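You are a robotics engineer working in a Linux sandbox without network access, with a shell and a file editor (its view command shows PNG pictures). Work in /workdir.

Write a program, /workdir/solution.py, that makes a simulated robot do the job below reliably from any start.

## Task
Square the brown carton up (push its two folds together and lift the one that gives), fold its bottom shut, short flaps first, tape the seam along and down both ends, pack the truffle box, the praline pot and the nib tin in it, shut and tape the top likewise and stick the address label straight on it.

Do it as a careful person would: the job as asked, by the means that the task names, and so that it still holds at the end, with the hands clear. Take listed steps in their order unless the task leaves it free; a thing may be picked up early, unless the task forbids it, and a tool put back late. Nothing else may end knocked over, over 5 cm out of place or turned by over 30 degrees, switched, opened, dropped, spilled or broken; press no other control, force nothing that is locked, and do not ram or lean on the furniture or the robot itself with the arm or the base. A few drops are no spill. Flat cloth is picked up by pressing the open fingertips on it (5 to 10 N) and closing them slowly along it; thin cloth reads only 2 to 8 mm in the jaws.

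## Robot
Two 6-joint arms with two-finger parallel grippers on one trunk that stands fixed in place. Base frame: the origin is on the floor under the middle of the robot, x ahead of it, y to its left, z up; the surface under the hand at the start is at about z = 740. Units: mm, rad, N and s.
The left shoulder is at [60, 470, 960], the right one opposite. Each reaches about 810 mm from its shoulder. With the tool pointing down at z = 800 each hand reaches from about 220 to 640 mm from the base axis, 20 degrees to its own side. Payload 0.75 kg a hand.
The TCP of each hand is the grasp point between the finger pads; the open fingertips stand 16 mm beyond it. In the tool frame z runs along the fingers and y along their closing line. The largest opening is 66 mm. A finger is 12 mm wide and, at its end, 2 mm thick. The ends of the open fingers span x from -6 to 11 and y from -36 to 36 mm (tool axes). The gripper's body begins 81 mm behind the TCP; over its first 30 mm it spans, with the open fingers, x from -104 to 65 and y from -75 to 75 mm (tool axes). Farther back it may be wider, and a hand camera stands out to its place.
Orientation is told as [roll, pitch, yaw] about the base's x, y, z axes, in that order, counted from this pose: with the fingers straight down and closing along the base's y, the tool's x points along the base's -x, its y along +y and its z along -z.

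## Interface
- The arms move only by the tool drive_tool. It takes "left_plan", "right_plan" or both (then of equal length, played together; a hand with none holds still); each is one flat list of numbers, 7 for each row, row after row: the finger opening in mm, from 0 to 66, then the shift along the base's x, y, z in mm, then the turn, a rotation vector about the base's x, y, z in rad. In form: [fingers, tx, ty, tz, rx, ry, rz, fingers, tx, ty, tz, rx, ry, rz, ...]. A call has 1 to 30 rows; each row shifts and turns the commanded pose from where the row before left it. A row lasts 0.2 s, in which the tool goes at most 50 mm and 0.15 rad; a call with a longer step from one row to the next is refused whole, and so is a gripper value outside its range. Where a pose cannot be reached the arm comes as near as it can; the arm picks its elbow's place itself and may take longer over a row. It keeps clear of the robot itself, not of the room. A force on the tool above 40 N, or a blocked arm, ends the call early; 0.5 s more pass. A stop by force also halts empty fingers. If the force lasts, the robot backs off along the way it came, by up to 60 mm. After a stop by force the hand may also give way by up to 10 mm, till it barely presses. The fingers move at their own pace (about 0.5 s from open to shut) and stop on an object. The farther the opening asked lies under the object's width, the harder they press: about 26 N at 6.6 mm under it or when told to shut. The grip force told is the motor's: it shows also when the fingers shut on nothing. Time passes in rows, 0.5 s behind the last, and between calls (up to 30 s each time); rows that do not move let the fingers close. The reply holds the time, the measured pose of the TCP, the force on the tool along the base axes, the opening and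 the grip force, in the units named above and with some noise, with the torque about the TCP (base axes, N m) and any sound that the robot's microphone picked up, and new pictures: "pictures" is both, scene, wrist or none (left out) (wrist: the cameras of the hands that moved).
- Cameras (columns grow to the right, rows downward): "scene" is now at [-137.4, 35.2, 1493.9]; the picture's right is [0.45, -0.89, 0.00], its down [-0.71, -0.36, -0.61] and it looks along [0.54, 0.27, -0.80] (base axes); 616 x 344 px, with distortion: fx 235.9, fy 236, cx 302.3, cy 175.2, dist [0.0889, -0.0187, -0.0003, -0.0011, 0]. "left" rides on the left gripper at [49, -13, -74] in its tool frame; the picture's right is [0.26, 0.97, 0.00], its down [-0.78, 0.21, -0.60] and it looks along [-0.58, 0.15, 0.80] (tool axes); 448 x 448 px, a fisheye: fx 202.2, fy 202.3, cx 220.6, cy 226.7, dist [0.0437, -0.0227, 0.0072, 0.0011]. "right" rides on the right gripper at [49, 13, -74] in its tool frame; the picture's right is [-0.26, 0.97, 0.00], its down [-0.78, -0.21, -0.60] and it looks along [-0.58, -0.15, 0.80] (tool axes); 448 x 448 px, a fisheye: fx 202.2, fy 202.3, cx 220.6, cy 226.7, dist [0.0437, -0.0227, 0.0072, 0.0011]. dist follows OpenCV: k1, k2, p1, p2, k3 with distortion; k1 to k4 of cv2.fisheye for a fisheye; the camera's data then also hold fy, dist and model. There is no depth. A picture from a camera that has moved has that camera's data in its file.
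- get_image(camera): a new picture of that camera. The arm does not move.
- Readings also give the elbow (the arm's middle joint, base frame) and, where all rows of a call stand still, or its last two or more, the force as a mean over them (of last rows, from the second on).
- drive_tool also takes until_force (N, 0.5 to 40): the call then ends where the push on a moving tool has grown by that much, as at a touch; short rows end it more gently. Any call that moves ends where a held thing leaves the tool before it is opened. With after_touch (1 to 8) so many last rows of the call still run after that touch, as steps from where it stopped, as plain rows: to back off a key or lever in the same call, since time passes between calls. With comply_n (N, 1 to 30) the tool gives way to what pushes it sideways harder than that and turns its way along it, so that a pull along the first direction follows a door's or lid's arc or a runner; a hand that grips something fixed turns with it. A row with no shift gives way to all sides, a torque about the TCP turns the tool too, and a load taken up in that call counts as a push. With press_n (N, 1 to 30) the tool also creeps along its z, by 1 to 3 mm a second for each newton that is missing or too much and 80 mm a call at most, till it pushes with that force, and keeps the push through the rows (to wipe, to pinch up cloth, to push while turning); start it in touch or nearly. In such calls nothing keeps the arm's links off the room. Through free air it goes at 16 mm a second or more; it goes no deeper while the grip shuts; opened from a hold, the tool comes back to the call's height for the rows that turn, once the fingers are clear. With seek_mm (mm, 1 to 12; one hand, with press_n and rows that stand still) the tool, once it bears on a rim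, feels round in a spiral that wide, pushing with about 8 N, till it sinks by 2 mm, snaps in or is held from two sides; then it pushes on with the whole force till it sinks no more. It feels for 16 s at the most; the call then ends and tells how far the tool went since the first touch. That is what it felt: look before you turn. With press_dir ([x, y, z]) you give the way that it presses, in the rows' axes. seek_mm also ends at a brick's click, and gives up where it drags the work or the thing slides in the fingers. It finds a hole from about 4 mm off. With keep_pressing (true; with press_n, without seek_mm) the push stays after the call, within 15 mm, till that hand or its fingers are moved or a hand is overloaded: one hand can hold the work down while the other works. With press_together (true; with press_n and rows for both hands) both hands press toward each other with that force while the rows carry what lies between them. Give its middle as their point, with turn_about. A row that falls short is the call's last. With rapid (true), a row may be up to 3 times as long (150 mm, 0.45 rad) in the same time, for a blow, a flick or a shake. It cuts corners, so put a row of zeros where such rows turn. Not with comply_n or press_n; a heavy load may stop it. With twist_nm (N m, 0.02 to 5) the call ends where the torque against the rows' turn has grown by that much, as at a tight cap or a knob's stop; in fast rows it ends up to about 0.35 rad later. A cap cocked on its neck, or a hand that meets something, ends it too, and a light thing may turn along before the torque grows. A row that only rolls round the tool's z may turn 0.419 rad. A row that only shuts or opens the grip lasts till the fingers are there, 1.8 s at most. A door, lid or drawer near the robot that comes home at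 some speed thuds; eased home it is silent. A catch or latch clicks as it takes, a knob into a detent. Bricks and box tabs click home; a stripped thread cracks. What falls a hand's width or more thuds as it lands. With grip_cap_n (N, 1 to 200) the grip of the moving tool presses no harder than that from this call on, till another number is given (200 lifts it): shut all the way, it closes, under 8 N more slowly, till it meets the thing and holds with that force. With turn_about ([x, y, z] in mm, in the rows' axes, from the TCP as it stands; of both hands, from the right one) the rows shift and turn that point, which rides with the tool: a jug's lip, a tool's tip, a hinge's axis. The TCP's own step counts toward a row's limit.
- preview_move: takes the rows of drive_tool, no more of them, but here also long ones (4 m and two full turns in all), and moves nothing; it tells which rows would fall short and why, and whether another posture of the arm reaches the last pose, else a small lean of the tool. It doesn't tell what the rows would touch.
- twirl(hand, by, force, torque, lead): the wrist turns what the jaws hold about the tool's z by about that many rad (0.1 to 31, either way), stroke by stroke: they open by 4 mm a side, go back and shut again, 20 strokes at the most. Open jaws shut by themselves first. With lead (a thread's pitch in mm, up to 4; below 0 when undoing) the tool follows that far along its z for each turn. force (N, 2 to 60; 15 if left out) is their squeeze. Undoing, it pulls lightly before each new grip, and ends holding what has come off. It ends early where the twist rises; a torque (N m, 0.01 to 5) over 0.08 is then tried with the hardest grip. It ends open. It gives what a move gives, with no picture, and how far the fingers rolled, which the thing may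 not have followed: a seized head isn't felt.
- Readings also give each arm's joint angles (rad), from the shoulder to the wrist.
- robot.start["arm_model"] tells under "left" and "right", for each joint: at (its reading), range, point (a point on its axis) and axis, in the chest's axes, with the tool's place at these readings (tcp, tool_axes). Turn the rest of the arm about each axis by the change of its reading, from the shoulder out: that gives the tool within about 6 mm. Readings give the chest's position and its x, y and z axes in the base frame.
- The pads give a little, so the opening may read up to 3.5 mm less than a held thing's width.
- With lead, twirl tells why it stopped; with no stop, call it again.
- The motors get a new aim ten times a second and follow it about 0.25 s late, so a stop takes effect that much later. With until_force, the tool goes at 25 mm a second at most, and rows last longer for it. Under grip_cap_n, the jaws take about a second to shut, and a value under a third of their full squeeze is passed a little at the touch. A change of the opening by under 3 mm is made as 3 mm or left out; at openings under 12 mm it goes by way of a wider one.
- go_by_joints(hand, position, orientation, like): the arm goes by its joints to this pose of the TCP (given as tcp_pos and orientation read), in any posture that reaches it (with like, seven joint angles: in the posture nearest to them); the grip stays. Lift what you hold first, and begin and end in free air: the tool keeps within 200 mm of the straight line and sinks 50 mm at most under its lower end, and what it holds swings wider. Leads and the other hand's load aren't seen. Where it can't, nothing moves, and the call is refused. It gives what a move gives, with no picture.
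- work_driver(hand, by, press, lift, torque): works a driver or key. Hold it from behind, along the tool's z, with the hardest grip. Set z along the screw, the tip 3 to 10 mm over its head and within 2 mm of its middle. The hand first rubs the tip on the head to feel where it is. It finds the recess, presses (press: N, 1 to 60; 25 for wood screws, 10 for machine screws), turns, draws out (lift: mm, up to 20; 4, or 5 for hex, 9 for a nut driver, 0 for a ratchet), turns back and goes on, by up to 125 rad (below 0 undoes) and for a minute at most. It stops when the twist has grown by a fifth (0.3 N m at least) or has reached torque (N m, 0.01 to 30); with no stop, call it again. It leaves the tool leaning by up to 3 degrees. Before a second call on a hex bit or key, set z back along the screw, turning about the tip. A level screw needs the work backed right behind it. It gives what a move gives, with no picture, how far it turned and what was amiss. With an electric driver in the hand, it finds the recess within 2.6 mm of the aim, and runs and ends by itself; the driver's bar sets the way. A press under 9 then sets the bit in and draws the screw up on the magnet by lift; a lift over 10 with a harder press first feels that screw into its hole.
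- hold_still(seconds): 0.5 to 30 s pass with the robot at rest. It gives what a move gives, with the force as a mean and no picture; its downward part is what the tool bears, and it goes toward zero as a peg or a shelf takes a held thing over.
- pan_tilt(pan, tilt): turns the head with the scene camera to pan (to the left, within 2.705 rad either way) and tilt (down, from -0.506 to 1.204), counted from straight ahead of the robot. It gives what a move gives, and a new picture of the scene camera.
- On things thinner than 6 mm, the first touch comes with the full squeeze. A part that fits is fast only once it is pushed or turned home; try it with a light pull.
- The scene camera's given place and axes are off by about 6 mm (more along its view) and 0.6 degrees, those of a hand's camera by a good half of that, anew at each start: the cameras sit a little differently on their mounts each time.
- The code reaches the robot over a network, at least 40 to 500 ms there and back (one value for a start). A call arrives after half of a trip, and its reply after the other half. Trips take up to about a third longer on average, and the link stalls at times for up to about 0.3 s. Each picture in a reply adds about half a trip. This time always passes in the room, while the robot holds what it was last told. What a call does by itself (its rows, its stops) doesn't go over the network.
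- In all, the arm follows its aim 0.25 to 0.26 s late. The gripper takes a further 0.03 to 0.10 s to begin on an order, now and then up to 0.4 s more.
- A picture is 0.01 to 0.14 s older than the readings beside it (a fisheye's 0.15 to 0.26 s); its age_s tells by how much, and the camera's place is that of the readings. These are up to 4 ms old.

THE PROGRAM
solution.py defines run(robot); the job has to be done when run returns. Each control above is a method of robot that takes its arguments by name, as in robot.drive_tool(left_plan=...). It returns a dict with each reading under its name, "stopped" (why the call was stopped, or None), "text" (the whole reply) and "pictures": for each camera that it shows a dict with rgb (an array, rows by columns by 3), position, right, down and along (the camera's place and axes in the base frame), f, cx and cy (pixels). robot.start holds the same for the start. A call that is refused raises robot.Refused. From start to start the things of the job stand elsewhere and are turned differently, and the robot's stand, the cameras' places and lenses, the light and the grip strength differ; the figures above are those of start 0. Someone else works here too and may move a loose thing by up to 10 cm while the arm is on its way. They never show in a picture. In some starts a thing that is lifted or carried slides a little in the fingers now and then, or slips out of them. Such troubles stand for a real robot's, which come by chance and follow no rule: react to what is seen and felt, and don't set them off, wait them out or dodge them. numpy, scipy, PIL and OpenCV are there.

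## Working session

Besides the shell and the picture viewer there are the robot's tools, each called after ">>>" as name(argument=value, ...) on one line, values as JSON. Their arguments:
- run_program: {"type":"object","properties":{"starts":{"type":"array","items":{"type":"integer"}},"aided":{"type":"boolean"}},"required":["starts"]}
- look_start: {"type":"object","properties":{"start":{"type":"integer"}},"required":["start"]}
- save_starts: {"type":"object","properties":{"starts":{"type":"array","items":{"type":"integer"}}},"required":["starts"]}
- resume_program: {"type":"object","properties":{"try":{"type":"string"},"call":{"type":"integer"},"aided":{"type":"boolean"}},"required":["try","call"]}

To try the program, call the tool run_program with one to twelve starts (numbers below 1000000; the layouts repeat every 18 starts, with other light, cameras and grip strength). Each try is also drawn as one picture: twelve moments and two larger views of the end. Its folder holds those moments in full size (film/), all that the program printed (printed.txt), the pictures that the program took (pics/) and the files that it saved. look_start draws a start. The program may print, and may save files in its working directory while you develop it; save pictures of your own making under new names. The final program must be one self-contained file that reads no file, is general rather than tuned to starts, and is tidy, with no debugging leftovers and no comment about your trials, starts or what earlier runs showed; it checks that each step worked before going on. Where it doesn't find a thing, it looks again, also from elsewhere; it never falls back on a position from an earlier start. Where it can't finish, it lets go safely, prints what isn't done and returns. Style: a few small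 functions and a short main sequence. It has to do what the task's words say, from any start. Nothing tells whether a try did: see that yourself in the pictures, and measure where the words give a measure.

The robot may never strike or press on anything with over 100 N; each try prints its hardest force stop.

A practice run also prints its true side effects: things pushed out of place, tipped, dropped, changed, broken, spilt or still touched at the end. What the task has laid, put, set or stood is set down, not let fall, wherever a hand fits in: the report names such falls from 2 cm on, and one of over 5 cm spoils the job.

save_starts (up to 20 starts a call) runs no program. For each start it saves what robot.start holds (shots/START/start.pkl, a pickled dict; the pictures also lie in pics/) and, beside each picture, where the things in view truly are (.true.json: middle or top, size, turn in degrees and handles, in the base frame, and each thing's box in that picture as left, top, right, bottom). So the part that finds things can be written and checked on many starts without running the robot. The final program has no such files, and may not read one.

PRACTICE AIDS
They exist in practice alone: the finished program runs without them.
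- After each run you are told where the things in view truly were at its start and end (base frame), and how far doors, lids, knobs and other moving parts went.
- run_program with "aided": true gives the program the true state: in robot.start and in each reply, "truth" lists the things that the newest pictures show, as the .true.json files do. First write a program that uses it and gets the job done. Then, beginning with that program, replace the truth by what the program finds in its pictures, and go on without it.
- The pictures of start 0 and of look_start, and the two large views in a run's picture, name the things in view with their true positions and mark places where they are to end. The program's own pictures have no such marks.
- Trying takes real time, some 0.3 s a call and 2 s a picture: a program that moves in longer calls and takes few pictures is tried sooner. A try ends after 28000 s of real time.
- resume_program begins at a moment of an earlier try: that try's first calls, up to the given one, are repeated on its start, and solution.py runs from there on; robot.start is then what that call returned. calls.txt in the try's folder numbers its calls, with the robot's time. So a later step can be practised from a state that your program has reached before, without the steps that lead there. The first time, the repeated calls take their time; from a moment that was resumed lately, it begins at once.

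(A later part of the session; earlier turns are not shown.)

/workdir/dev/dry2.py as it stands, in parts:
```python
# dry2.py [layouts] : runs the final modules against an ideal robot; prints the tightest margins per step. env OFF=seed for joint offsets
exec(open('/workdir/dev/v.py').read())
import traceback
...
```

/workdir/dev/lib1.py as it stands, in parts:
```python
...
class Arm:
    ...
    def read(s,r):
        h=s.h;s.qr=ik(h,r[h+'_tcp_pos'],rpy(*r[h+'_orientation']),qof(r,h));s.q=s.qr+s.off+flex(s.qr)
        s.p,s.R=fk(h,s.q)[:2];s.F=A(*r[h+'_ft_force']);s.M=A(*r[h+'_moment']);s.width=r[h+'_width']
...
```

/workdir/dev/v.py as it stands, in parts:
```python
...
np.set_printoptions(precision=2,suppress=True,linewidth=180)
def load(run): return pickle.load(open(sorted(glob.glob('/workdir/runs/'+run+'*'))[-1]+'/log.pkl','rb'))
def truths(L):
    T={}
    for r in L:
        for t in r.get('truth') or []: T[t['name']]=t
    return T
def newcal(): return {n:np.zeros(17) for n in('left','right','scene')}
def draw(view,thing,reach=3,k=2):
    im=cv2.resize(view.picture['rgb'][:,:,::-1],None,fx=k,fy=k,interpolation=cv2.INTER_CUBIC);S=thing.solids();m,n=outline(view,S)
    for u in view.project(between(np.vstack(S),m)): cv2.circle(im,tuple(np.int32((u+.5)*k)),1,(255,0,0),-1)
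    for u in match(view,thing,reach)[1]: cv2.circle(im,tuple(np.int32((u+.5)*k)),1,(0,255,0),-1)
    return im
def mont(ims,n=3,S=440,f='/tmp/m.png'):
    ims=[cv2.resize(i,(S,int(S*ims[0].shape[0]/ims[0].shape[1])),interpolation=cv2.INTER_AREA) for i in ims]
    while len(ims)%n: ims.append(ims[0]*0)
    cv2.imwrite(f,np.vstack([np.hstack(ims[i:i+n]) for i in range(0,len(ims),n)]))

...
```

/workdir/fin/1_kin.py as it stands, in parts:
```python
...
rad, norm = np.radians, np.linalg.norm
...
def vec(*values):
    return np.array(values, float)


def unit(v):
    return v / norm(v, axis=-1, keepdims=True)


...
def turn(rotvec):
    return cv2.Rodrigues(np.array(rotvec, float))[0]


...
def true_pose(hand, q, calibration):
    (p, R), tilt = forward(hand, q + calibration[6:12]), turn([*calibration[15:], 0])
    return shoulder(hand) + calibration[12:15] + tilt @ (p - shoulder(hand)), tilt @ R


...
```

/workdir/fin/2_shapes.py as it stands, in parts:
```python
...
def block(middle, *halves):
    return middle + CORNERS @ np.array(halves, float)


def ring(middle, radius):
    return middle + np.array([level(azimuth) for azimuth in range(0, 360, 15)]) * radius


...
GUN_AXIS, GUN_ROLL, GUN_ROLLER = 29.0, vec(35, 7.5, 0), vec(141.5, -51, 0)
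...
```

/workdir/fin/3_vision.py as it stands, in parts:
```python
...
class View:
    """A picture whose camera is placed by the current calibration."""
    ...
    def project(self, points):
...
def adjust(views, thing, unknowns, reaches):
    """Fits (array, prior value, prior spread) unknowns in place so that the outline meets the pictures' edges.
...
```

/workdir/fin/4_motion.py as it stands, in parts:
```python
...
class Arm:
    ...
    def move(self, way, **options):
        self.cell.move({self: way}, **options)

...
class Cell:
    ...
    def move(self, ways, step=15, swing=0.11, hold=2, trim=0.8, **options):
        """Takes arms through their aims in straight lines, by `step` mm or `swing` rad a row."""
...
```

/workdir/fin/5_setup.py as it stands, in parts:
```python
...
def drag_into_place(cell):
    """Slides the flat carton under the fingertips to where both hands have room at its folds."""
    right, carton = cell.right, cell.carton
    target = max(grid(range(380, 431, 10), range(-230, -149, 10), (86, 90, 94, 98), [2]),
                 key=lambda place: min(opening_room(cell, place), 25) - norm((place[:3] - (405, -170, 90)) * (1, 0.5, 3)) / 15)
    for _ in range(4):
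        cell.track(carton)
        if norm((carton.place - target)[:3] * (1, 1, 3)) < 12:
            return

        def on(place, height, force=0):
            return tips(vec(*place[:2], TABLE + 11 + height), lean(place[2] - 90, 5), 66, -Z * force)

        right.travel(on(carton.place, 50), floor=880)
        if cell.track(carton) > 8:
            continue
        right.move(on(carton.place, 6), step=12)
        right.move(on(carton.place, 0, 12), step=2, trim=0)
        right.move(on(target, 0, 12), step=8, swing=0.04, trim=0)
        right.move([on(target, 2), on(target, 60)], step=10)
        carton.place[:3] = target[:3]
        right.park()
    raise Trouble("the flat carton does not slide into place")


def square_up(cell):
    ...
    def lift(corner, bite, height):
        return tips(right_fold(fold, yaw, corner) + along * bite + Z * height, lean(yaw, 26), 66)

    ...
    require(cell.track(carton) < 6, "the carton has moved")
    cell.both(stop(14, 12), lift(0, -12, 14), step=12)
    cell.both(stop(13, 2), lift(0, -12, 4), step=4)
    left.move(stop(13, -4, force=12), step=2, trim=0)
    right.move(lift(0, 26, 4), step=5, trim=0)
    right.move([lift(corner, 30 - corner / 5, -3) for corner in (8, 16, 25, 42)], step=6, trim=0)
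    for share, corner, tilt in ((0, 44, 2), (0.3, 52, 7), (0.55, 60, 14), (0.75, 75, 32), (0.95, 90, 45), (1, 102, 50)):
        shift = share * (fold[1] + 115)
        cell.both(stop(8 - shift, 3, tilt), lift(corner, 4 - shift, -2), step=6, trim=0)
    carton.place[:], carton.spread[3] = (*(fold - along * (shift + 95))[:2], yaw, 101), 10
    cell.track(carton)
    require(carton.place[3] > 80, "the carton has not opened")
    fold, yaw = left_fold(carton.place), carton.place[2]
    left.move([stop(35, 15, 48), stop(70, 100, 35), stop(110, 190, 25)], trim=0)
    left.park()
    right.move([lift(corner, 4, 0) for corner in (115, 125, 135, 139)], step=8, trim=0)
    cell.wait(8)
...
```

>>> run_program(starts=[0,6,13], aided=true)

```text
start 0: the program ran to its end; ended at 244 s after 114 calls; force stops 0; side effects: none; picture: runs/066_start0/film.png
truly, at the start (base frame, mm): truffle box middle [578.0, 88.0, 757.0], turned 3.0 degrees; brown carton inside top [438.0, -55.0, 818.0], turned -90.0 degrees; praline pot middle [405.0, 134.0, 773.0], turned 6.0 degrees; nib tin middle [380.0, 346.0, 776.0], turned 5.0 degrees; address label middle [615.0, 200.0, 815.0], turned -90.0 degrees; brown carton left bottom flap middle [398.0, -20.0, 748.0], turned to 0.0 degrees (shut 90.0, open 0.0); brown carton front bottom flap middle [394.0, -55.0, 742.0], turned to 0.0 degrees (shut 90.0, open 0.0); brown carton back bottom flap middle [394.0, -205.0, 751.0], turned to 0.0 degrees (shut 90.0, open 0.0); brown carton left wall middle [480.0, -20.0, 748.0], turned to 2.0 degrees (shut 90.0, open 0.0); brown carton back wall middle [480.0, -205.0, 751.0], turned to 178.0 degrees (shut 90.0, open 0.0); brown carton left top flap middle [562.0, -20.0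, 748.0], turned to 0.0 degrees (shut 90.0, open 0.0); brown carton front top flap middle [566.0, -55.0, 742.0], turned to 0.0 degrees (shut 90.0, open 0.0)
truly, at the end (base frame, mm): brown carton middle [344.0, -188.0, 864.0], turned -53.0 degrees; truffle box middle [578.0, 88.0, 757.0], turned 3.0 degrees; brown carton inside top [405.0, -141.0, 906.0], turned -53.0 degrees; praline pot middle [405.0, 134.0, 773.0], turned 6.0 degrees; nib tin middle [380.0, 346.0, 776.0], turned 5.0 degrees; address label middle [615.0, 200.0, 815.0], turned -90.0 degrees; brown carton front bottom flap middle [344.0, -187.0, 950.0], turned to 0.7 degrees (shut 90.0, open 0.0); brown carton right bottom flap middle [474.0, -231.0, 946.0], turned to -0.0 degrees (shut 90.0, open 0.0); brown carton right wall middle [474.0, -231.0, 864.0], turned to 88.8 degrees (shut 90.0, open 0.0); red tape gun middle [504.0, -466.0, 769.0], turned 10.0 degrees; brown carton back bottom flap middle [468.0, -97.0, 950.0], turned to 0.0 degrees (shut 90.0, open 0.0); brown carton front top flap middle [344.0, -188.0, 778.0], turned to 0.1 degrees (shut 90.0, open 0.0); brown carton right top flap middle [474.0, -231.0, 782.0], turned to -0.0 degrees (shut 90.0, open 0.0); brown carton left bottom flap middle [338.0, -53.0, 946.0], turned to -0.0 degrees (shut 90.0, open 0.0); brown carton back wall middle [468.0, -97.0, 864.0], turned to 91.2 degrees (shut 90.0, open 0.0); brown carton left wall middle [338.0, -53.0, 864.0], turned to 88.8 degrees (shut 90.0, open 0.0)
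truly, parts that move: brown carton left bottom flap turns from 90 (shut) to 0 (open) degrees: 0 at the start, 0 to 0 on the way, -0 at the end; brown carton front bottom flap turns from 90 (shut) to 0 (open) degrees: 0 at the start, 0 to 0.8 on the way, 0.7 at the end; brown carton back bottom flap turns from 90 (shut) to 0 (open) degrees: 0 at the start, 0 to 0 on the way, 0 at the end; brown carton left wall turns from 90 (shut) to 0 (open) degrees: 2 at the start, 2 to 135 on the way, 88.8 at the end; brown carton back wall turns from 90 (shut) to 0 (open) degrees: 178 at the start, 45 to 178 on the way, 91.2 at the end; brown carton left top flap turns from 90 (shut) to 0 (open) degrees: 0 at the start, 0 to 0 on the way, 0 at the end; brown carton front top flap turns from 90 (shut) to 0 (open) degrees: 0 at the start, 0 to 0.1 on the way, 0.1 at the end; brown carton back top flap turns from 90 (shut) to 0 (open) degrees: 0 at the start, 0 to 0.1 on the way, 0.1 at the end

start 6: the program ran to its end; ended at 178 s after 95 calls; force stops 0; side effects: none; picture: runs/066_start6/film.png
truly, at the start (base frame, mm): brown carton middle [395.0, -111.0, 742.0], turned -66.0 degrees; truffle box middle [475.0, 250.0, 757.0], turned 8.0 degrees; brown carton inside top [356.0, -128.0, 818.0], turned -66.0 degrees; praline pot middle [395.0, 113.0, 773.0], turned 51.0 degrees; nib tin middle [267.0, 304.0, 776.0], turned -92.0 degrees; address label middle [569.0, 57.0, 815.0], turned -67.0 degrees; brown carton left bottom flap middle [305.0, -112.0, 748.0], turned to 0.0 degrees (shut 90.0, open 0.0); brown carton front bottom flap middle [316.0, -146.0, 742.0], turned to 0.0 degrees (shut 90.0, open 0.0); brown carton left wall middle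 [380.0, -79.0, 748.0], turned to 2.0 degrees (shut 90.0, open 0.0); brown carton back bottom flap middle [376.0, -283.0, 751.0], turned to 0.0 degrees (shut 90.0, open 0.0); brown carton left top flap middle [456.0, -46.0, 748.0], turned to 0.0 degrees (shut 90.0, open 0.0); brown carton front top flap middle [474.0, -76.0, 742.0], turned to 0.0 degrees (shut 90.0, open 0.0); brown carton back wall middle [455.0, -248.0, 751.0], turned to 178.0 degrees (shut 90.0, open 0.0); brown carton back top flap middle [534.0, -213.0, 751.0], turned to 0.0 degrees (shut 90.0, open 0.0); label feeder middle [593.0, 67.0, 777.0], turned -67.0 degrees
truly, at the end (base frame, mm): truffle box middle [475.0, 250.0, 757.0], turned 8.0 degrees; brown carton inside top [352.0, -127.0, 818.0], turned -75.0 degrees; praline pot middle [395.0, 113.0, 773.0], turned 51.0 degrees; nib tin middle [267.0, 304.0, 776.0], turned -92.0 degrees; address label middle [569.0, 57.0, 815.0], turned -67.0 degrees; brown carton back bottom flap middle [348.0, -283.0, 751.0], turned to 0.0 degrees (shut 90.0, open 0.0); brown carton back wall middle [431.0, -261.0, 751.0], turned to 178.0 degrees (shut 90.0, open 0.0); red tape gun middle [553.0, -444.0, 769.0], turned 8.0 degrees; brown carton back top flap middle [514.0, -239.0, 751.0], turned to 0.0 degrees (shut 90.0, open 0.0); brown carton front bottom flap middle [309.0, -139.0, 742.0], turned to 0.0 degrees (shut 90.0, open 0.0)
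truly, parts that move: brown carton left bottom flap turns from 90 (shut) to 0 (open) degrees: 0 at the start, 0 to 0 on the way, 0 at the end; brown carton front bottom flap turns from 90 (shut) to 0 (open) degrees: 0 at the start, 0 to 0 on the way, 0 at the end; brown carton left wall turns from 90 (shut) to 0 (open) degrees: 2 at the start, 2 to 2 on the way, 2 at the end; brown carton back bottom flap turns from 90 (shut) to 0 (open) degrees: 0 at the start, 0 to 0 on the way, 0 at the end; brown carton left top flap turns from 90 (shut) to 0 (open) degrees: 0 at the start, 0 to 0 on the way, 0 at the end; brown carton front top flap turns from 90 (shut) to 0 (open) degrees: 0 at the start, 0 to 0 on the way, 0 at the end; brown carton back wall turns from 90 (shut) to 0 (open) degrees: 178 at the start, 178 to 178 on the way, 178 at the end; brown carton back top flap turns from 90 (shut) to 0 (open) degrees: 0 at the start, 0 to 0 on the way, 0 at the end
abort

start 13: the program ran to its end; ended at 275 s after 106 calls; force stops 0; side effects: none; picture: runs/066_start13/film.png
truly, at the start (base frame, mm): truffle box middle [370.0, 202.0, 757.0], turned 4.0 degrees; brown carton inside top [383.0, -21.0, 818.0], turned -115.0 degrees; praline pot middle [352.0, 289.0, 773.0], turned 96.0 degrees; nib tin middle [491.0, 276.0, 776.0], turned 103.0 degrees; address label middle [620.0, 119.0, 815.0], turned -105.0 degrees; brown carton back bottom flap middle [279.0, -138.0, 751.0], turned to 0.0 degrees (shut 90.0, open 0.0); brown carton front bottom flap middle [343.0, -2.0, 742.0], turned to 0.0 degrees (shut 90.0, open 0.0); brown carton left bottom flap middle [361.0, 28.0, 748.0], turned to 0.0 degrees (shut 90.0, open 0.0); brown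 carton back wall middle [357.0, -174.0, 751.0], turned to 178.0 degrees (shut 90.0, open 0.0); brown carton left wall middle [436.0, -7.0, 748.0], turned to 2.0 degrees (shut 90.0, open 0.0); brown carton back top flap middle [435.0, -211.0, 751.0], turned to 0.0 degrees (shut 90.0, open 0.0); brown carton front top flap middle [499.0, -75.0, 742.0], turned to 0.0 degrees (shut 90.0, open 0.0); brown carton left top flap middle [511.0, -42.0, 748.0], turned to 0.0 degrees (shut 90.0, open 0.0); label feeder middle [645.0, 112.0, 777.0], turned -105.0 degrees
truly, at the end (base frame, mm): brown carton middle [347.0, -193.0, 864.0], turned -53.0 degrees; truffle box middle [370.0, 202.0, 757.0], turned 4.0 degrees; brown carton inside top [408.0, -147.0, 906.0], turned -53.0 degrees; praline pot middle [352.0, 289.0, 773.0], turned 96.0 degrees; nib tin middle [491.0, 276.0, 776.0], turned 103.0 degrees; address label middle [620.0, 119.0, 815.0], turned -105.0 degrees; brown carton front bottom flap middle [347.0, -193.0, 950.0], turned to 0.3 degrees (shut 90.0, open 0.0); brown carton right bottom flap middle [477.0, -238.0, 946.0], turned to -0.0 degrees (shut 90.0, open 0.0); brown carton right wall middle [477.0, -238.0, 864.0], turned to 88.5 degrees (shut 90.0, open 0.0); red tape gun middle [504.0, -454.0, 769.0], turned 18.0 degrees; brown carton front top flap middle [347.0, -193.0, 778.0], turned to 0.3 degrees (shut 90.0, open 0.0); brown carton back bottom flap middle [472.0, -103.0, 950.0], turned to -0.8 degrees (shut 90.0, open 0.0); brown carton right top flap middle [477.0, -238.0, 782.0], turned to -0.0 degrees (shut 90.0, open 0.0); brown carton left bottom flap middle [342.0, -59.0, 946.0], turned to -0.0 degrees (shut 90.0, open 0.0); brown carton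 back wall middle [472.0, -103.0, 864.0], turned to 91.5 degrees (shut 90.0, open 0.0); brown carton left wall middle [342.0, -59.0, 864.0], turned to 88.5 degrees (shut 90.0, open 0.0)
truly, parts that move: brown carton back bottom flap turns from 90 (shut) to 0 (open) degrees: 0 at the start, -0.8 to 0 on the way, -0.8 at the end; brown carton front bottom flap turns from 90 (shut) to 0 (open) degrees: 0 at the start, 0 to 0.3 on the way, 0.3 at the end; brown carton left bottom flap turns from 90 (shut) to 0 (open) degrees: 0 at the start, 0 to 0 on the way, -0 at the end; brown carton back wall turns from 90 (shut) to 0 (open) degrees: 178 at the start, 45 to 178 on the way, 91.5 at the end; brown carton left wall turns from 90 (shut) to 0 (open) degrees: 2 at the start, 2 to 135 on the way, 88.5 at the end; brown carton back top flap turns from 90 (shut) to 0 (open) degrees: 0 at the start, 0 to 0.2 on the way, 0.2 at the end; brown carton front top flap turns from 90 (shut) to 0 (open) degrees: 0 at the start, 0 to 0.3 on the way, 0.3 at the end; brown carton left top flap turns from 90 (shut) to 0 (open) degrees: 0 at the start, 0 to 0 on the way, 0 at the end
```

```bash
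cd /workdir; for s in 0 6 13; do echo "# $s"; grep -E "fit|==|>>|Trouble|Error" runs/066_start$s/log.txt | cut -c1-130; done
```

```text
# 0
== step 0 finding the things call 0 cpu 0
  4 fit carton [478,-122,90,2] q [92] 
  4 fit truffle box [577,100,3] q [100] err [-0.5 11.9  0.3] z757
  4 fit praline pot [398,141,0] q [44] err [-7.   6.9 -0. ] z773
  4 fit nib tin [377,358,0] q [71] err [-3.2 12.5 -0. ] z776
  4 fit tape gun [505,-457,10] q [87] err [ 1.   9.  -0.1] z769
  4 fit address label [613,211,1] q [97] err [-2.3 10.6  0.7] z815
== step 1 calibrating the arms call 4 cpu 4
  5 fit carton [478,-122,90,2] q [92] 
  64 fit truffle box [581,87,3] q [100] err [ 3.1 -0.8 -0.3] z757
  64 fit praline pot [402,130,0] q [44] err [-2.8 -4.4 -0. ] z773
  64 fit nib tin [382,346,0] q [74] err [ 1.7  0.  -0. ] z776
  64 fit tape gun [506,-469,10] q [88] err [ 1.8 -2.7 -0.5] z769
  64 fit address label [617,198,0] q [97] err [ 2.1 -2.3  0.3] z815
== step 2 squaring the carton up call 64 cpu 10
  65 fit carton [481,-134,89,2] q [94] err [ 0.8 -3.6 -0.5  0. ] z746
  67 fit carton [481,-133,89,2] q [95] err [ 0.7 -3.2 -0.6  0. ] z746
  73 fit carton [392,-181,90,2] q [100] err [-0.1 -3.  -0.5  0. ] z747
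  75 fit carton [393,-181,90,2] q [100] err [ 0.4 -2.6 -0.3  0. ] z746
  81 fit carton [389,-182,90,2] q [99] err [ 0.8 -3.4 -0.   0. ] z746
  84 fit carton [389,-183,90,2] q [101] err [ 0.8 -4.  -0.5  0. ] z746
  96 fit carton [397,-209,86,98] q [93] err [ 5.5 -6.3 -0.2 -1.1] z822
  103 fit carton [391,-197,87,91] q [98] err [ 1.4 -3.2 -0.1 -1.3] z819
== step 3 standing it bottom up call 103 cpu 12
  105 fit carton [390,-196,86,91] q [80] err [ 0.8 -2.1 -0.5 -1.2] z819
  114 fit carton [407,-145,127,90] q [95] err [ 1.  -3.1 -0.6  1.5] z864
== end call 114 cpu 12
# 6
== step 0 finding the things call 0 cpu 0
  4 fit carton [426,-177,114,2] q [99] err [ 1.2  3.1 -0.1  0. ] z746
  4 fit truffle box [476,252,9] q [100] err [1.1 2.  0.8] z757
  4 fit praline pot [403,114,0] q [47] err [ 8.2  1.5 -0. ] z773
  4 fit nib tin [267,304,0] q [67] err [-0.1  0.4 -0. ] z776
  4 fit tape gun [556,-437,8] q [92] err [ 3.2  7.1 -0.1] z769
  4 fit address label [569,60,23] q [100] err [ 0.4  2.9 -0.4] z815
== step 1 calibrating the arms call 4 cpu 4
  5 fit carton [426,-177,114,2] q [99] err [ 1.2  3.  -0.1  0. ] z746
  63 fit truffle box [470,251,9] q [100] err [-5.3  0.6  0.9] z757
  63 fit praline pot [385,111,0] q [53] err [-10.2  -2.   -0. ] z773
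  63 fit nib tin [261,303,0] q [68] err [-6.2 -1.1 -0. ] z776
  63 fit tape gun [552,-438,8] q [91] err [-1.4  6.2  0.1] z769
  63 fit address label [563,59,23] q [100] err [-6.   1.9 -0.3] z815
== step 2 squaring the carton up call 63 cpu 13
  64 fit carton [421,-178,114,2] q [99] err [-4.1  1.8  0.   0. ] z746
  66 fit carton [421,-178,114,2] q [99] err [-4.2  1.9  0.   0. ] z746
  72 fit carton [412,-184,111,2] q [99] err [-3.8  1.5 -0.2  0. ] z746
  74 fit carton [412,-184,111,2] q [99] err [-4.   1.6 -0.1  0. ] z746
  80 fit carton [416,-182,109,2] q [99] err [-3.8  1.7 -0.6  0. ] z747
  82 fit carton [416,-182,109,2] q [98] err [-4.3  1.9 -0.2  0. ] z746
  88 fit carton [416,-183,108,2] q [99] err [-3.8  1.8 -0.3  0. ] z746
  90 fit carton [415,-183,108,2] q [98] err [-4.   1.8 -0.1  0. ] z746
    raise Trouble("the flat carton does not slide into place")
<run_path>.Trouble: the flat carton does not slide into place
    raise Trouble("the flat carton does not slide into place")
<run_path>.Trouble: the flat carton does not slide into place
== end call 95 cpu 14
# 13
== step 0 finding the things call 0 cpu 0
  4 fit carton [401,-102,64,2] q [99] 
  4 fit truffle box [386,210,3] q [100] err [16.1  8.1 -0.8] z757
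  4 fit praline pot [375,299,0] q [49] err [23.4 10.2  0. ] z773
  4 fit nib tin [512,285,0] q [87] err [20.6  8.5  0. ] z776
  4 fit tape gun [514,-449,16] q [88] err [ 9.9  5.5 -1.8] z769
  4 fit address label [635,124,-17] q [67] err [15.1  5.3 -1.9] z815
== step 1 calibrating the arms call 4 cpu 4
  5 fit carton [401,-102,64,2] q [99] 
  64 fit truffle box [373,202,4] q [100] err [ 2.7 -0.3 -0.5] z757
  64 fit praline pot [350,283,0] q [41] err [-1.6 -6.2  0. ] z773
  64 fit nib tin [495,274,0] q [81] err [ 3.9 -1.9  0. ] z776
  64 fit tape gun [506,-453,17] q [88] err [ 2.5  1.5 -0.9] z769
  64 fit address label [619,117,-14] q [90] err [-1.2 -1.5  1. ] z815
== step 2 squaring the carton up call 64 cpu 11
  65 fit carton [390,-107,65,2] q [100] err [ 1.  -0.9 -0.3  0. ] z746
  67 fit carton [390,-108,65,2] q [98] err [ 1.  -1.  -0.2  0. ] z746
  73 fit carton [393,-153,84,2] q [99] err [ 0.8 -1.2 -0.7  0. ] z747
  76 fit carton [393,-153,84,2] q [99] err [ 0.7 -1.4 -0.6  0. ] z746
  88 fit carton [394,-203,79,98] q [95] err [ 3.6 -1.3 -0.4 -1.9] z822
  95 fit carton [393,-190,78,92] q [91] err [ 2.   0.3 -0.1 -0.7] z819
== step 3 standing it bottom up call 95 cpu 12
  97 fit carton [391,-195,78,96] q [93] err [ 0.3 -4.8 -0.5  3.4] z819
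  106 fit carton [411,-149,127,91] q [92] err [ 1.2 -0.9 -0.5  2.7] z864
== end call 106 cpu 13
```

```bash
cd /workdir && grep -E "^(6[5-9]|7[0-9]) " runs/066_start6/log.txt | cut -c1-100; grep -E "^(6[6-9]|7[0-9]) " runs/066_start0/log.txt | cut -c1-100|head -5;  grep -E "^(7[7-9]|8[0-9]|9[0-4]) " runs/066_start13/log.txt | cut -c1-170
```

```text
65 travel<drag_into_place R[421,-177,811] e[2,1,-6] F[-6,-4,2] w66.0 
67 drag_into_place<square_up R[420,-178,772] e[0,0,-1] F[1,1,3] w66.0 |  [425,-180,114,2,746]
68 drag_into_place<square_up R[419,-179,770] e[-1,0,3] F[-3,-4,23] w65.8 |  [425,-180,114,2,746]
69 drag_into_place<square_up R[412,-190,770] e[3,0,3] F[8,5,8] w65.8 |  [417,-186,111,2,746]
70 drag_into_place<square_up R[407,-191,826] e[-1,-1,-1] F[0,0,-6] w66.0 |  [416,-186,111,2,746]
71 travel<park R[320,-430,1069] e[0,0,9] F[5,2,2] w66.0 
73 travel<drag_into_place R[410,-185,810] e[0,0,-7] F[-5,-4,1] w66.0 
75 drag_into_place<square_up R[410,-184,772] e[0,1,-1] F[1,1,2] w66.0 |  [416,-186,111,2,746]
76 drag_into_place<square_up R[410,-185,770] e[0,0,3] F[-1,0,27] w65.8 |  [416,-186,111,2,746]
77 drag_into_place<square_up R[402,-187,770] e[-7,3,3] F[-5,-2,26] w65.3 |  [418,-184,109,2,746]
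78 drag_into_place<square_up R[408,-189,827] e[-1,1,0] F[1,1,-4] w66.0 |  [420,-184,109,2,746]
79 travel<park R[320,-431,1067] e[0,-1,7] F[4,1,2] w66.0 
66 travel<drag_into_place R[479,-130,813] e[-1,3,-4] F[-6,-5,1] w66.0 
68 drag_into_place<square_up R[478,-132,771] e[-1,1,-2] F[0,0,2] w66.0 |  [480,-130,90,2,746]
69 drag_into_place<square_up R[478,-133,769] e[-1,1,2] F[-3,0,24] w66.0 |  [480,-130,90,2,746]
70 drag_into_place<square_up R[387,-185,770] e[8,-5,3] F[8,6,9] w65.8 |  [394,-177,90,2,746]
71 drag_into_place<square_up R[381,-182,826] e[3,-2,-1] F[0,-1,-4] w66.0 |  [393,-178,90,2,746]
77 square_up<go L[415,46,770] e[0,1,-2] F[1,-1,3] w66.1 R[369,-356,771] e[-2,0,-1] F[2,0,2] w66.1 |  [392,-152,84,2,746]
78 square_up<go L[415,44,762] e[0,0,0] F[-1,2,3] w66.1 R[367,-357,760] e[-4,-1,-3] F[-5,-1,3] w66.1 |  [392,-152,84,2,746]
79 square_up<go L[415,45,755] e[-1,1,-1] F[-4,3,19] w65.5 |  [392,-152,84,2,746]
80 square_up<go R[384,-335,762] e[9,-17,0] F[-5,-12,6] w66.1 |  [394,-141,83,2,746]
81 square_up<go R[389,-295,860] e[10,-11,4] F[-1,-6,-2] w66.1 | lw=43 [393,-122,82,43,796]
82 square_up<go L[415,45,757] e[1,5,-6] F[-6,10,0] w66.1 R[384,-300,866] e[7,-2,5] F[6,1,-4] w66.1 | lw=38 [394,-125,82,38,798]
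83 square_up<go L[416,7,758] e[6,9,-4] F[-9,13,0] w66.1 R[382,-329,879] e[7,-3,5] F[5,0,-2] w66.1 | lw=43 [393,-159,81,43,805]
84 square_up<go L[412,-29,757] e[6,8,-5] F[-8,13,2] w66.1 R[379,-348,890] e[7,-3,4] F[5,-1,-2] w66.1 | lw=53 [390,-187,81,53,811]
85 square_up<go L[411,-55,758] e[7,7,-3] F[8,-6,-5] w66.1 R[379,-341,905] e[6,-3,4] F[-1,-3,-5] w66.1 | lw=71 [388,-199,81,71,820]
86 square_up<go L[407,-83,757] e[6,5,-2] F[2,1,4] w66.1 R[380,-330,911] e[6,-1,5] F[1,-1,-3] w66.1 | lw=89 [387,-209,81,89,824]
87 square_up<go L[411,-86,756] e[11,8,-1] F[-2,6,4] w66.1 R[384,-311,907] e[8,-6,4] F[-6,-7,7] w66.1 | lw=100 [391,-201,79,100,822]
89 square_up<go L[427,13,944] e[0,1,-4] F[1,-1,-5] w66.1 | lw=99 [389,-198,80,99,818]
90 travel<park L[319,430,1068] e[-1,0,8] F[5,0,3] w66.1 
91 square_up<go R[401,-211,867] e[9,1,10] F[-8,-6,15] w66.1 | lw=135 [401,-142,78,135,796]
93 square_up<go R[361,-398,947] e[3,1,4] F[0,1,-5] w66.1 | lw=92 [391,-190,78,92,819]
94 square_up<go R[361,-404,952] e[4,1,4] F[0,1,-4] w66.1 | lw=92 [391,-190,78,92,819]
```

```bash
cd /workdir && python3 - <<'E'
s=open('fin/5_setup.py').read()
s=s.replace('''        right.move(on(target, 0, 12), step=8, swing=0.04, trim=0)
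''','''        strokes = np.linspace(carton.place, target, 3 + 2 * int(abs(target - carton.place)[2] / 7))
        strokes[1::2, :2] -= 20 * (len(strokes) > 3)
        right.move([on(place, 0, 12) for place in strokes[1:]], step=8, swing=0.04, trim=0)
''')
s=s.replace('''to where both hands have room at its folds."""''','''to where both hands have room at its folds. It only turns while it slides."""''')
s=s.replace("lift(corner, 4 - shift, -2), step=6","lift(corner, 18 - corner / 7 - shift, -2), step=6")
open('fin/5_setup.py','w').write(s)
s=open('dev/v.py').read()
s=s.replace("def load(run): return pickle.load(open(sorted(glob.glob('/workdir/runs/'+run+'*'))[-1]+'/log.pkl','rb'))",'''def load(run):
    L=pickle.load(open(sorted(glob.glob('/workdir/runs/'+run+('' if '_start' in run else '*')))[-1]+'/log.pkl','rb'))
    for e in L:
        for p in (e.get('pictures') or {}).values():
            if isinstance(p['rgb'],bytes): p['rgb']=cv2.imdecode(np.frombuffer(p['rgb'],np.uint8),1)
    return L''')
open('dev/v.py','w').write(s)
E
cat > /tmp/t.py <<'E'
exec(open('/workdir/dev/v.py').read())
L=load('061_start0');ims=[]
E=[r for r in L if 'right' in (r.get('pictures') or {})]
print([(i,r.get('tag')) for i,r in enumerate(E)])
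for i in (0,4,9,17):
    r=E[i];ims.append(r['pictures']['right']['rgb'][:,:,::-1])
for i in (0,4,9,17):
    c=E[i]['pictures']['scene'];v=View('scene',c,E[i],np.zeros(17));u=v.project(vec(430,-190,920))
    ims.append(cv2.getRectSubPix(np.ascontiguousarray(c['rgb'][:,:,::-1]),(200,200),tuple(map(float,u))))
mont(ims,4,380)
E
python3 /tmp/t.py
```

```text
[(0, 'lift'), (1, 'travel'), (2, ''), (3, 'near'), (4, 'press'), (5, 'leg'), (6, 'edge'), (7, 'turn'), (8, 'top'), (9, 's-70'), (10, 's-30'), (11, 's20'), (12, 's70'), (13, 's95'), (14, 's108'), (15, 'lift'), (16, 'lift'), (17, 'turn'), (18, 'edge'), (19, 'press'), (20, 'leg'), (21, 'leg'), (22, 'P-42'), (23, 'P-34'), (24, 'P-26'), (25, 'off'), (26, 'off'), (27, 'travel'), (28, ''), (29, 'off'), (30, 'end')]
```

View /tmp/m.png

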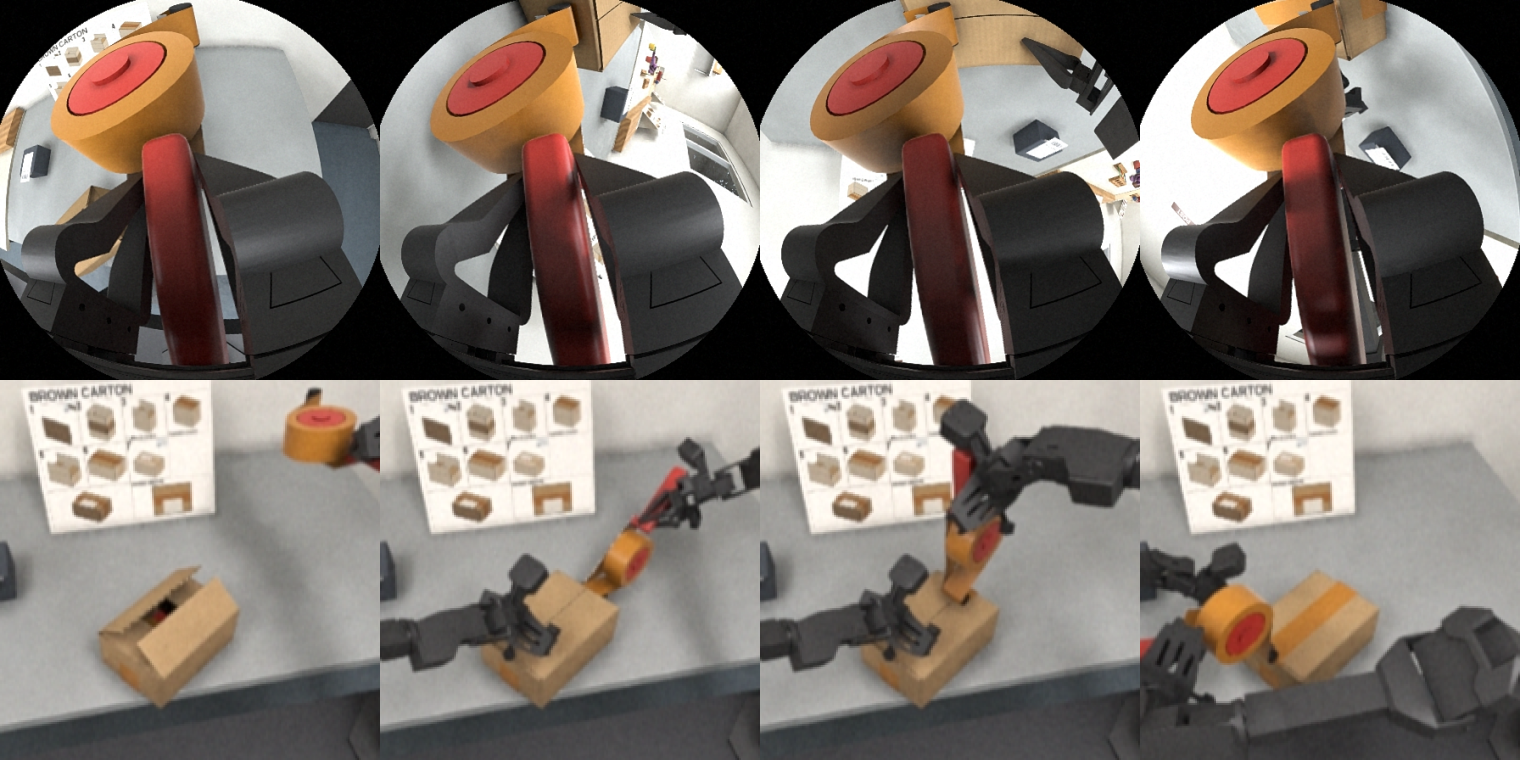

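```bash
cd /workdir && cat > /tmp/t.py <<'E'
exec(open('/workdir/dev/v.py').read())
cal=pickle.load(open('dev/cal_start0.pkl','rb'))
grasp=lambda g:np.c_[vec(np.cos(rad(g)),0,np.sin(rad(g))),-Y,vec(np.sin(rad(g)),0,-np.cos(rad(g)))]
GP=vec(-44,-17,0)
class H:
    colour='hub'
    def pose(s):
        G=s.tool[1]@grasp(53).T@turn(s.slip[:3]);return s.tool[0]-G@(GP+s.slip[3:]),G
    def solids(s):
        p,G=s.pose();P=[ring(GUN_ROLL+Z*s.g[1],s.g[0])]+([block(vec(-90,-17,0),X*63.5,Y*s.g[2],Z*s.g[3])] if HANDLE else [])
        return [p+q@G.T for q in P]
for HANDLE,g in((0,(36,25.5,11,16)),(1,(36,25.5,11,16)),(1,(35,25.5,10.5,15))):
  print(HANDLE,g)
  for run in('061','058'):
    L=load(run+'_start0');out=[];ims=[];S=[]
    for r in L[1:]:
        T={t['name']:t for t in r.get('truth') or []}
        if 'right' not in (r.get('pictures') or {}) or 'red tape gun' not in T or not 18<r.get('right_width',0)<26: continue
        v=View('right',r['pictures']['right'],r,cal['right']);h=H();h.g=g;h.tool=true_pose('right',v.q,cal['right']);h.slip=np.zeros(6)
        q=adjust([v],h,[(h.slip,np.zeros(6),vec(.015,.06,.08,5,1,3))],(30,15,6,3,2))
        p,G=h.pose();t=T['red tape gun'];C=vec(*t['centre']);d=unit(C-t['handles'][0]);d0=turn(Z*rad(10.3))@X
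        w=G[:,2]-d*(d@G[:,2]);w=unit(w);Gt=np.c_[d,np.cross(w,d),w]@turn(-Z*rad(10.3))
        out.append(np.r_[(p+G@GUN_ROLLER-C-Gt@GUN_ROLLER)@Gt,(p-C)@Gt,q]);S.append(h.slip*[57,57,57,1,1,1])
        if len(out) in(1,5,10): ims.append(draw(v,h)[:500,50:550])
    out=np.array(out);print(' ',run,len(out),'mean',out.mean(0),'sd',out.std(0),'slip',np.mean(S,0).round(1),np.std(S,0).round(1))
mont(ims,3,450)
E
python3 /tmp/t.py
```

```text
0 (36, 25.5, 11, 16)
  061 29 mean [-2.89 -0.03  0.83 -2.85  0.05  1.39  0.86] sd [0.96 1.62 1.29 0.87 0.44 0.8  0.14] slip [-0.2 -0.1 -1.2  4.5  0.1 -4.3] [0.2 0.6 2.1 1.1 0.1 0.4]
  058 2 mean [-1.13  0.71 -0.92 -1.37 -0.03  0.    0.75] sd [0.95 1.48 0.13 0.1  0.94 0.14 0.17] slip [-0.2  0.9  0.5  4.3  0.  -3.7] [0.2 0.5 0.9 0.  0.  0.3]
1 (36, 25.5, 11, 16)
  061 29 mean [ 1.51  3.33  0.41  0.69  0.79 -0.74  0.42] sd [3.67 4.65 1.51 3.06 1.13 1.97 0.09] slip [-0.1 -0.9 -0.1  0.6  0.2 -1.6] [0.3 0.9 2.8 3.1 0.8 2.3]
  058 2 mean [ 4.29  3.14 -1.    3.23  0.04 -2.6   0.37] sd [2.1  0.49 0.06 2.5  0.64 1.47 0.09] slip [-0.1 -0.2  1.5 -0.6  0.7 -0.2] [0.  0.9 0.4 2.7 0.7 2.1]
1 (35, 25.5, 10.5, 15)
  061 29 mean [-0.95  0.65  2.12 -1.04  0.14 -0.09  0.41] sd [3.62 4.44 1.46 3.23 0.91 2.14 0.09] slip [-0.  -1.3 -0.9  2.6  0.2 -1.9] [0.2 0.8 2.7 3.2 0.7 2.4]
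  058 2 mean [ 2.35  0.16 -0.13  2.16 -0.43 -2.39  0.35] sd [0.12 0.94 0.49 0.17 1.03 0.39 0.04] slip [-0.1 -0.5  0.5  0.7  0.4 -0.3] [0.1 0.7 0.  0.5 0.6 0.8]
```

View /tmp/m.png

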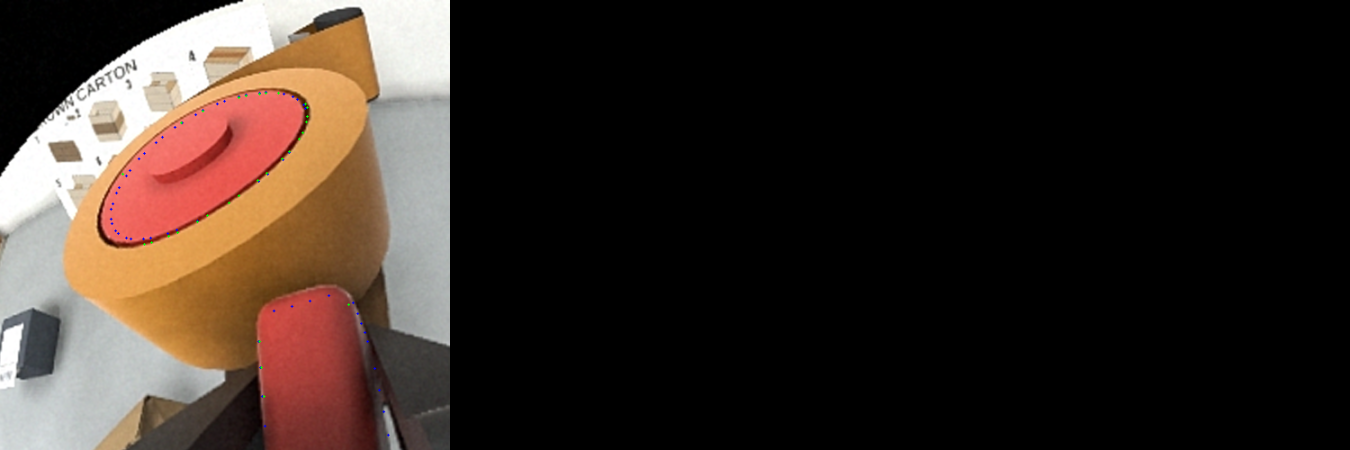

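```bash
cd /workdir && awk '/^    phi/{printf "%s",$0;next}{printf "\n%s",$0}' runs/061_start0/log.txt | grep -E "phi|heard|Loff|Lhold|hold|>>" | sed -E 's/ t[0-9]+  R \[[^]]*\] e\[[^]]*\] [0-9.]+d//; s/ w2[0-9.]+ \|[^p]*phi/ phi/; s/ +/ /g' | cut -c1-150 | head -50
```

```text
 >> taken
16 hold t857 L [ 376 -138 854] e[-1.5 2. 0.5] 1.1d F[ 0 1 16] w66.0 | btf=90 ftf=90 ltf=90 lw=90 rtf=90
20 F[ 0 -1 -1] phi 52 s,z [-149. -33.] lat -2.9 M 0.13 fk [-150. -30. -3.]
21 near F[10 -2 -8] phi 52 s,z [-132. -36.] lat 1.2 M 0.11 fk [-132. -32. 0.]
 >> heard: rip
22 press F[11 -6 -9] phi 51 s,z [-126. -33.] lat -1.9 M 0.43 fk [-125. -29. -2.]
 >> heard: rip
23 leg F[11 -5 -9] phi 47 s,z [-126. -18.] lat 0.6 M 0.49 fk [-124. -9. 1.]
 >> heard: rip
24 edge F[ 4 0 -8] phi 45 s,z [-109. 16.] lat 0.1 M 0.11 fk [-106. 24. -1.]
26 turn F[ 7 2 -5] phi -3 s,z [-114. 24.] lat 6.9 M -0.20 fk [-110. 23. 4.]
27 top F[ 0 0 -2] phi -3 s,z [-106. 17.] lat -1.4 M -0.15 fk [-102. 16. -5.]
 >> heard: rip
28 s-70 F[ 3 2 -1] phi -11 s,z [-75. 11.] lat -2.1 M -0.17 fk [-70. 10. -5.]
 >> heard: rip, rip
29 s-30 F[-2 -5 3] phi -16 s,z [-38. 12.] lat -5.1 M 0.16 fk [-36. 9. -9.]
30 Loff t904 L [ 360 -113 892] e[-0.2 2.4 -6.3] 0.7d F[ 4 -6 -4] w66.0 | 
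33 Lhold t910 L [405 -59 854] e[1.2 2.6 0.9] 3.0d F[ 4 -4 16] w0.0 | 
 >> heard: rip, rip
34 s20 F[-1 -4 2] phi -16 s,z [17. 12.] lat -0.7 M 0.14 fk [21. 10. -7.]
 >> heard: rip, rip
35 s70 F[-1 -6 4] phi -16 s,z [69. 12.] lat -2.4 M 0.10 fk [73. 10. -8.]
 >> heard: rip
36 s95 F[-1 -5 3] phi -16 s,z [94. 11.] lat 0.5 M 0.20 fk [97. 10. -5.]
37 s108 F[-1 -2 -3] phi -14 s,z [122. 3.] lat 8.2 M -0.24 fk [124. 2. 0.]
38 lift F[ 1 2 -8] phi -13 s,z [111. 19.] lat 5.9 M -0.20 fk [110. 18. -0.]
39 lift F[ 0 0 -1] phi -13 s,z [110. 21.] lat -1.6 M -0.17 fk [108. 19. -9.]
40 turn F[ -1 -12 -3] phi -54 s,z [121. 27.] lat 1.9 M -0.42 fk [118. 26. -7.]
41 edge F[ 0 -1 -1] phi -55 s,z [130. 1.] lat -4.9 M -0.16 fk [127. -0. -12.]
 >> heard: rip
42 press F[-2 17 -6] phi -52 s,z [124. -8.] lat -0.3 M -0.53 fk [118. -4. -6.] phi -52 s,z [124. -8.] lat -0.3 M -0.53 fk [118. -4. -6.]
 >> heard: rip
43 leg F[-3 -1 -4] phi -49 s,z [124. -37.] lat -2.1 M -0.82 fk [112. -29. -7.]
 >> heard: rip
44 leg F[-3 13 -4] phi -48 s,z [125. -49.] lat 1.7 M -0.95 fk [112. -40. -5.]
 >> heard: snap, rip, snap, rip, snap
45 P-42 F[-2 15 -5] phi -37 s,z [127. -37.] lat -0.6 M -0.74 fk [113. -30. -6.]
46 P-34 F[-2 14 -6] phi -29 s,z [130. -37.] lat 0.3 M -0.82 fk [115. -32. -6.]
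47 P-26 F[ 0 13 -4] phi -21 s,z [134. -39.] lat 0.8 M -0.78 fk [118. -36. -5.]
48 off F[-1 -9 -4] phi -25 s,z [147. -42.] lat -5.0 M -0.25 fk [136. -39. -9.]
49 off F[ 2 12 -3] phi -25 s,z [147. 39.] lat -5.0 M -0.20 fk [136. 43. -8.]
53 Loff t962 L [401 -61 892] e[-2. 0.8 -6. ] 0.7d F[ 0 0 -6] w0.0 | 
```

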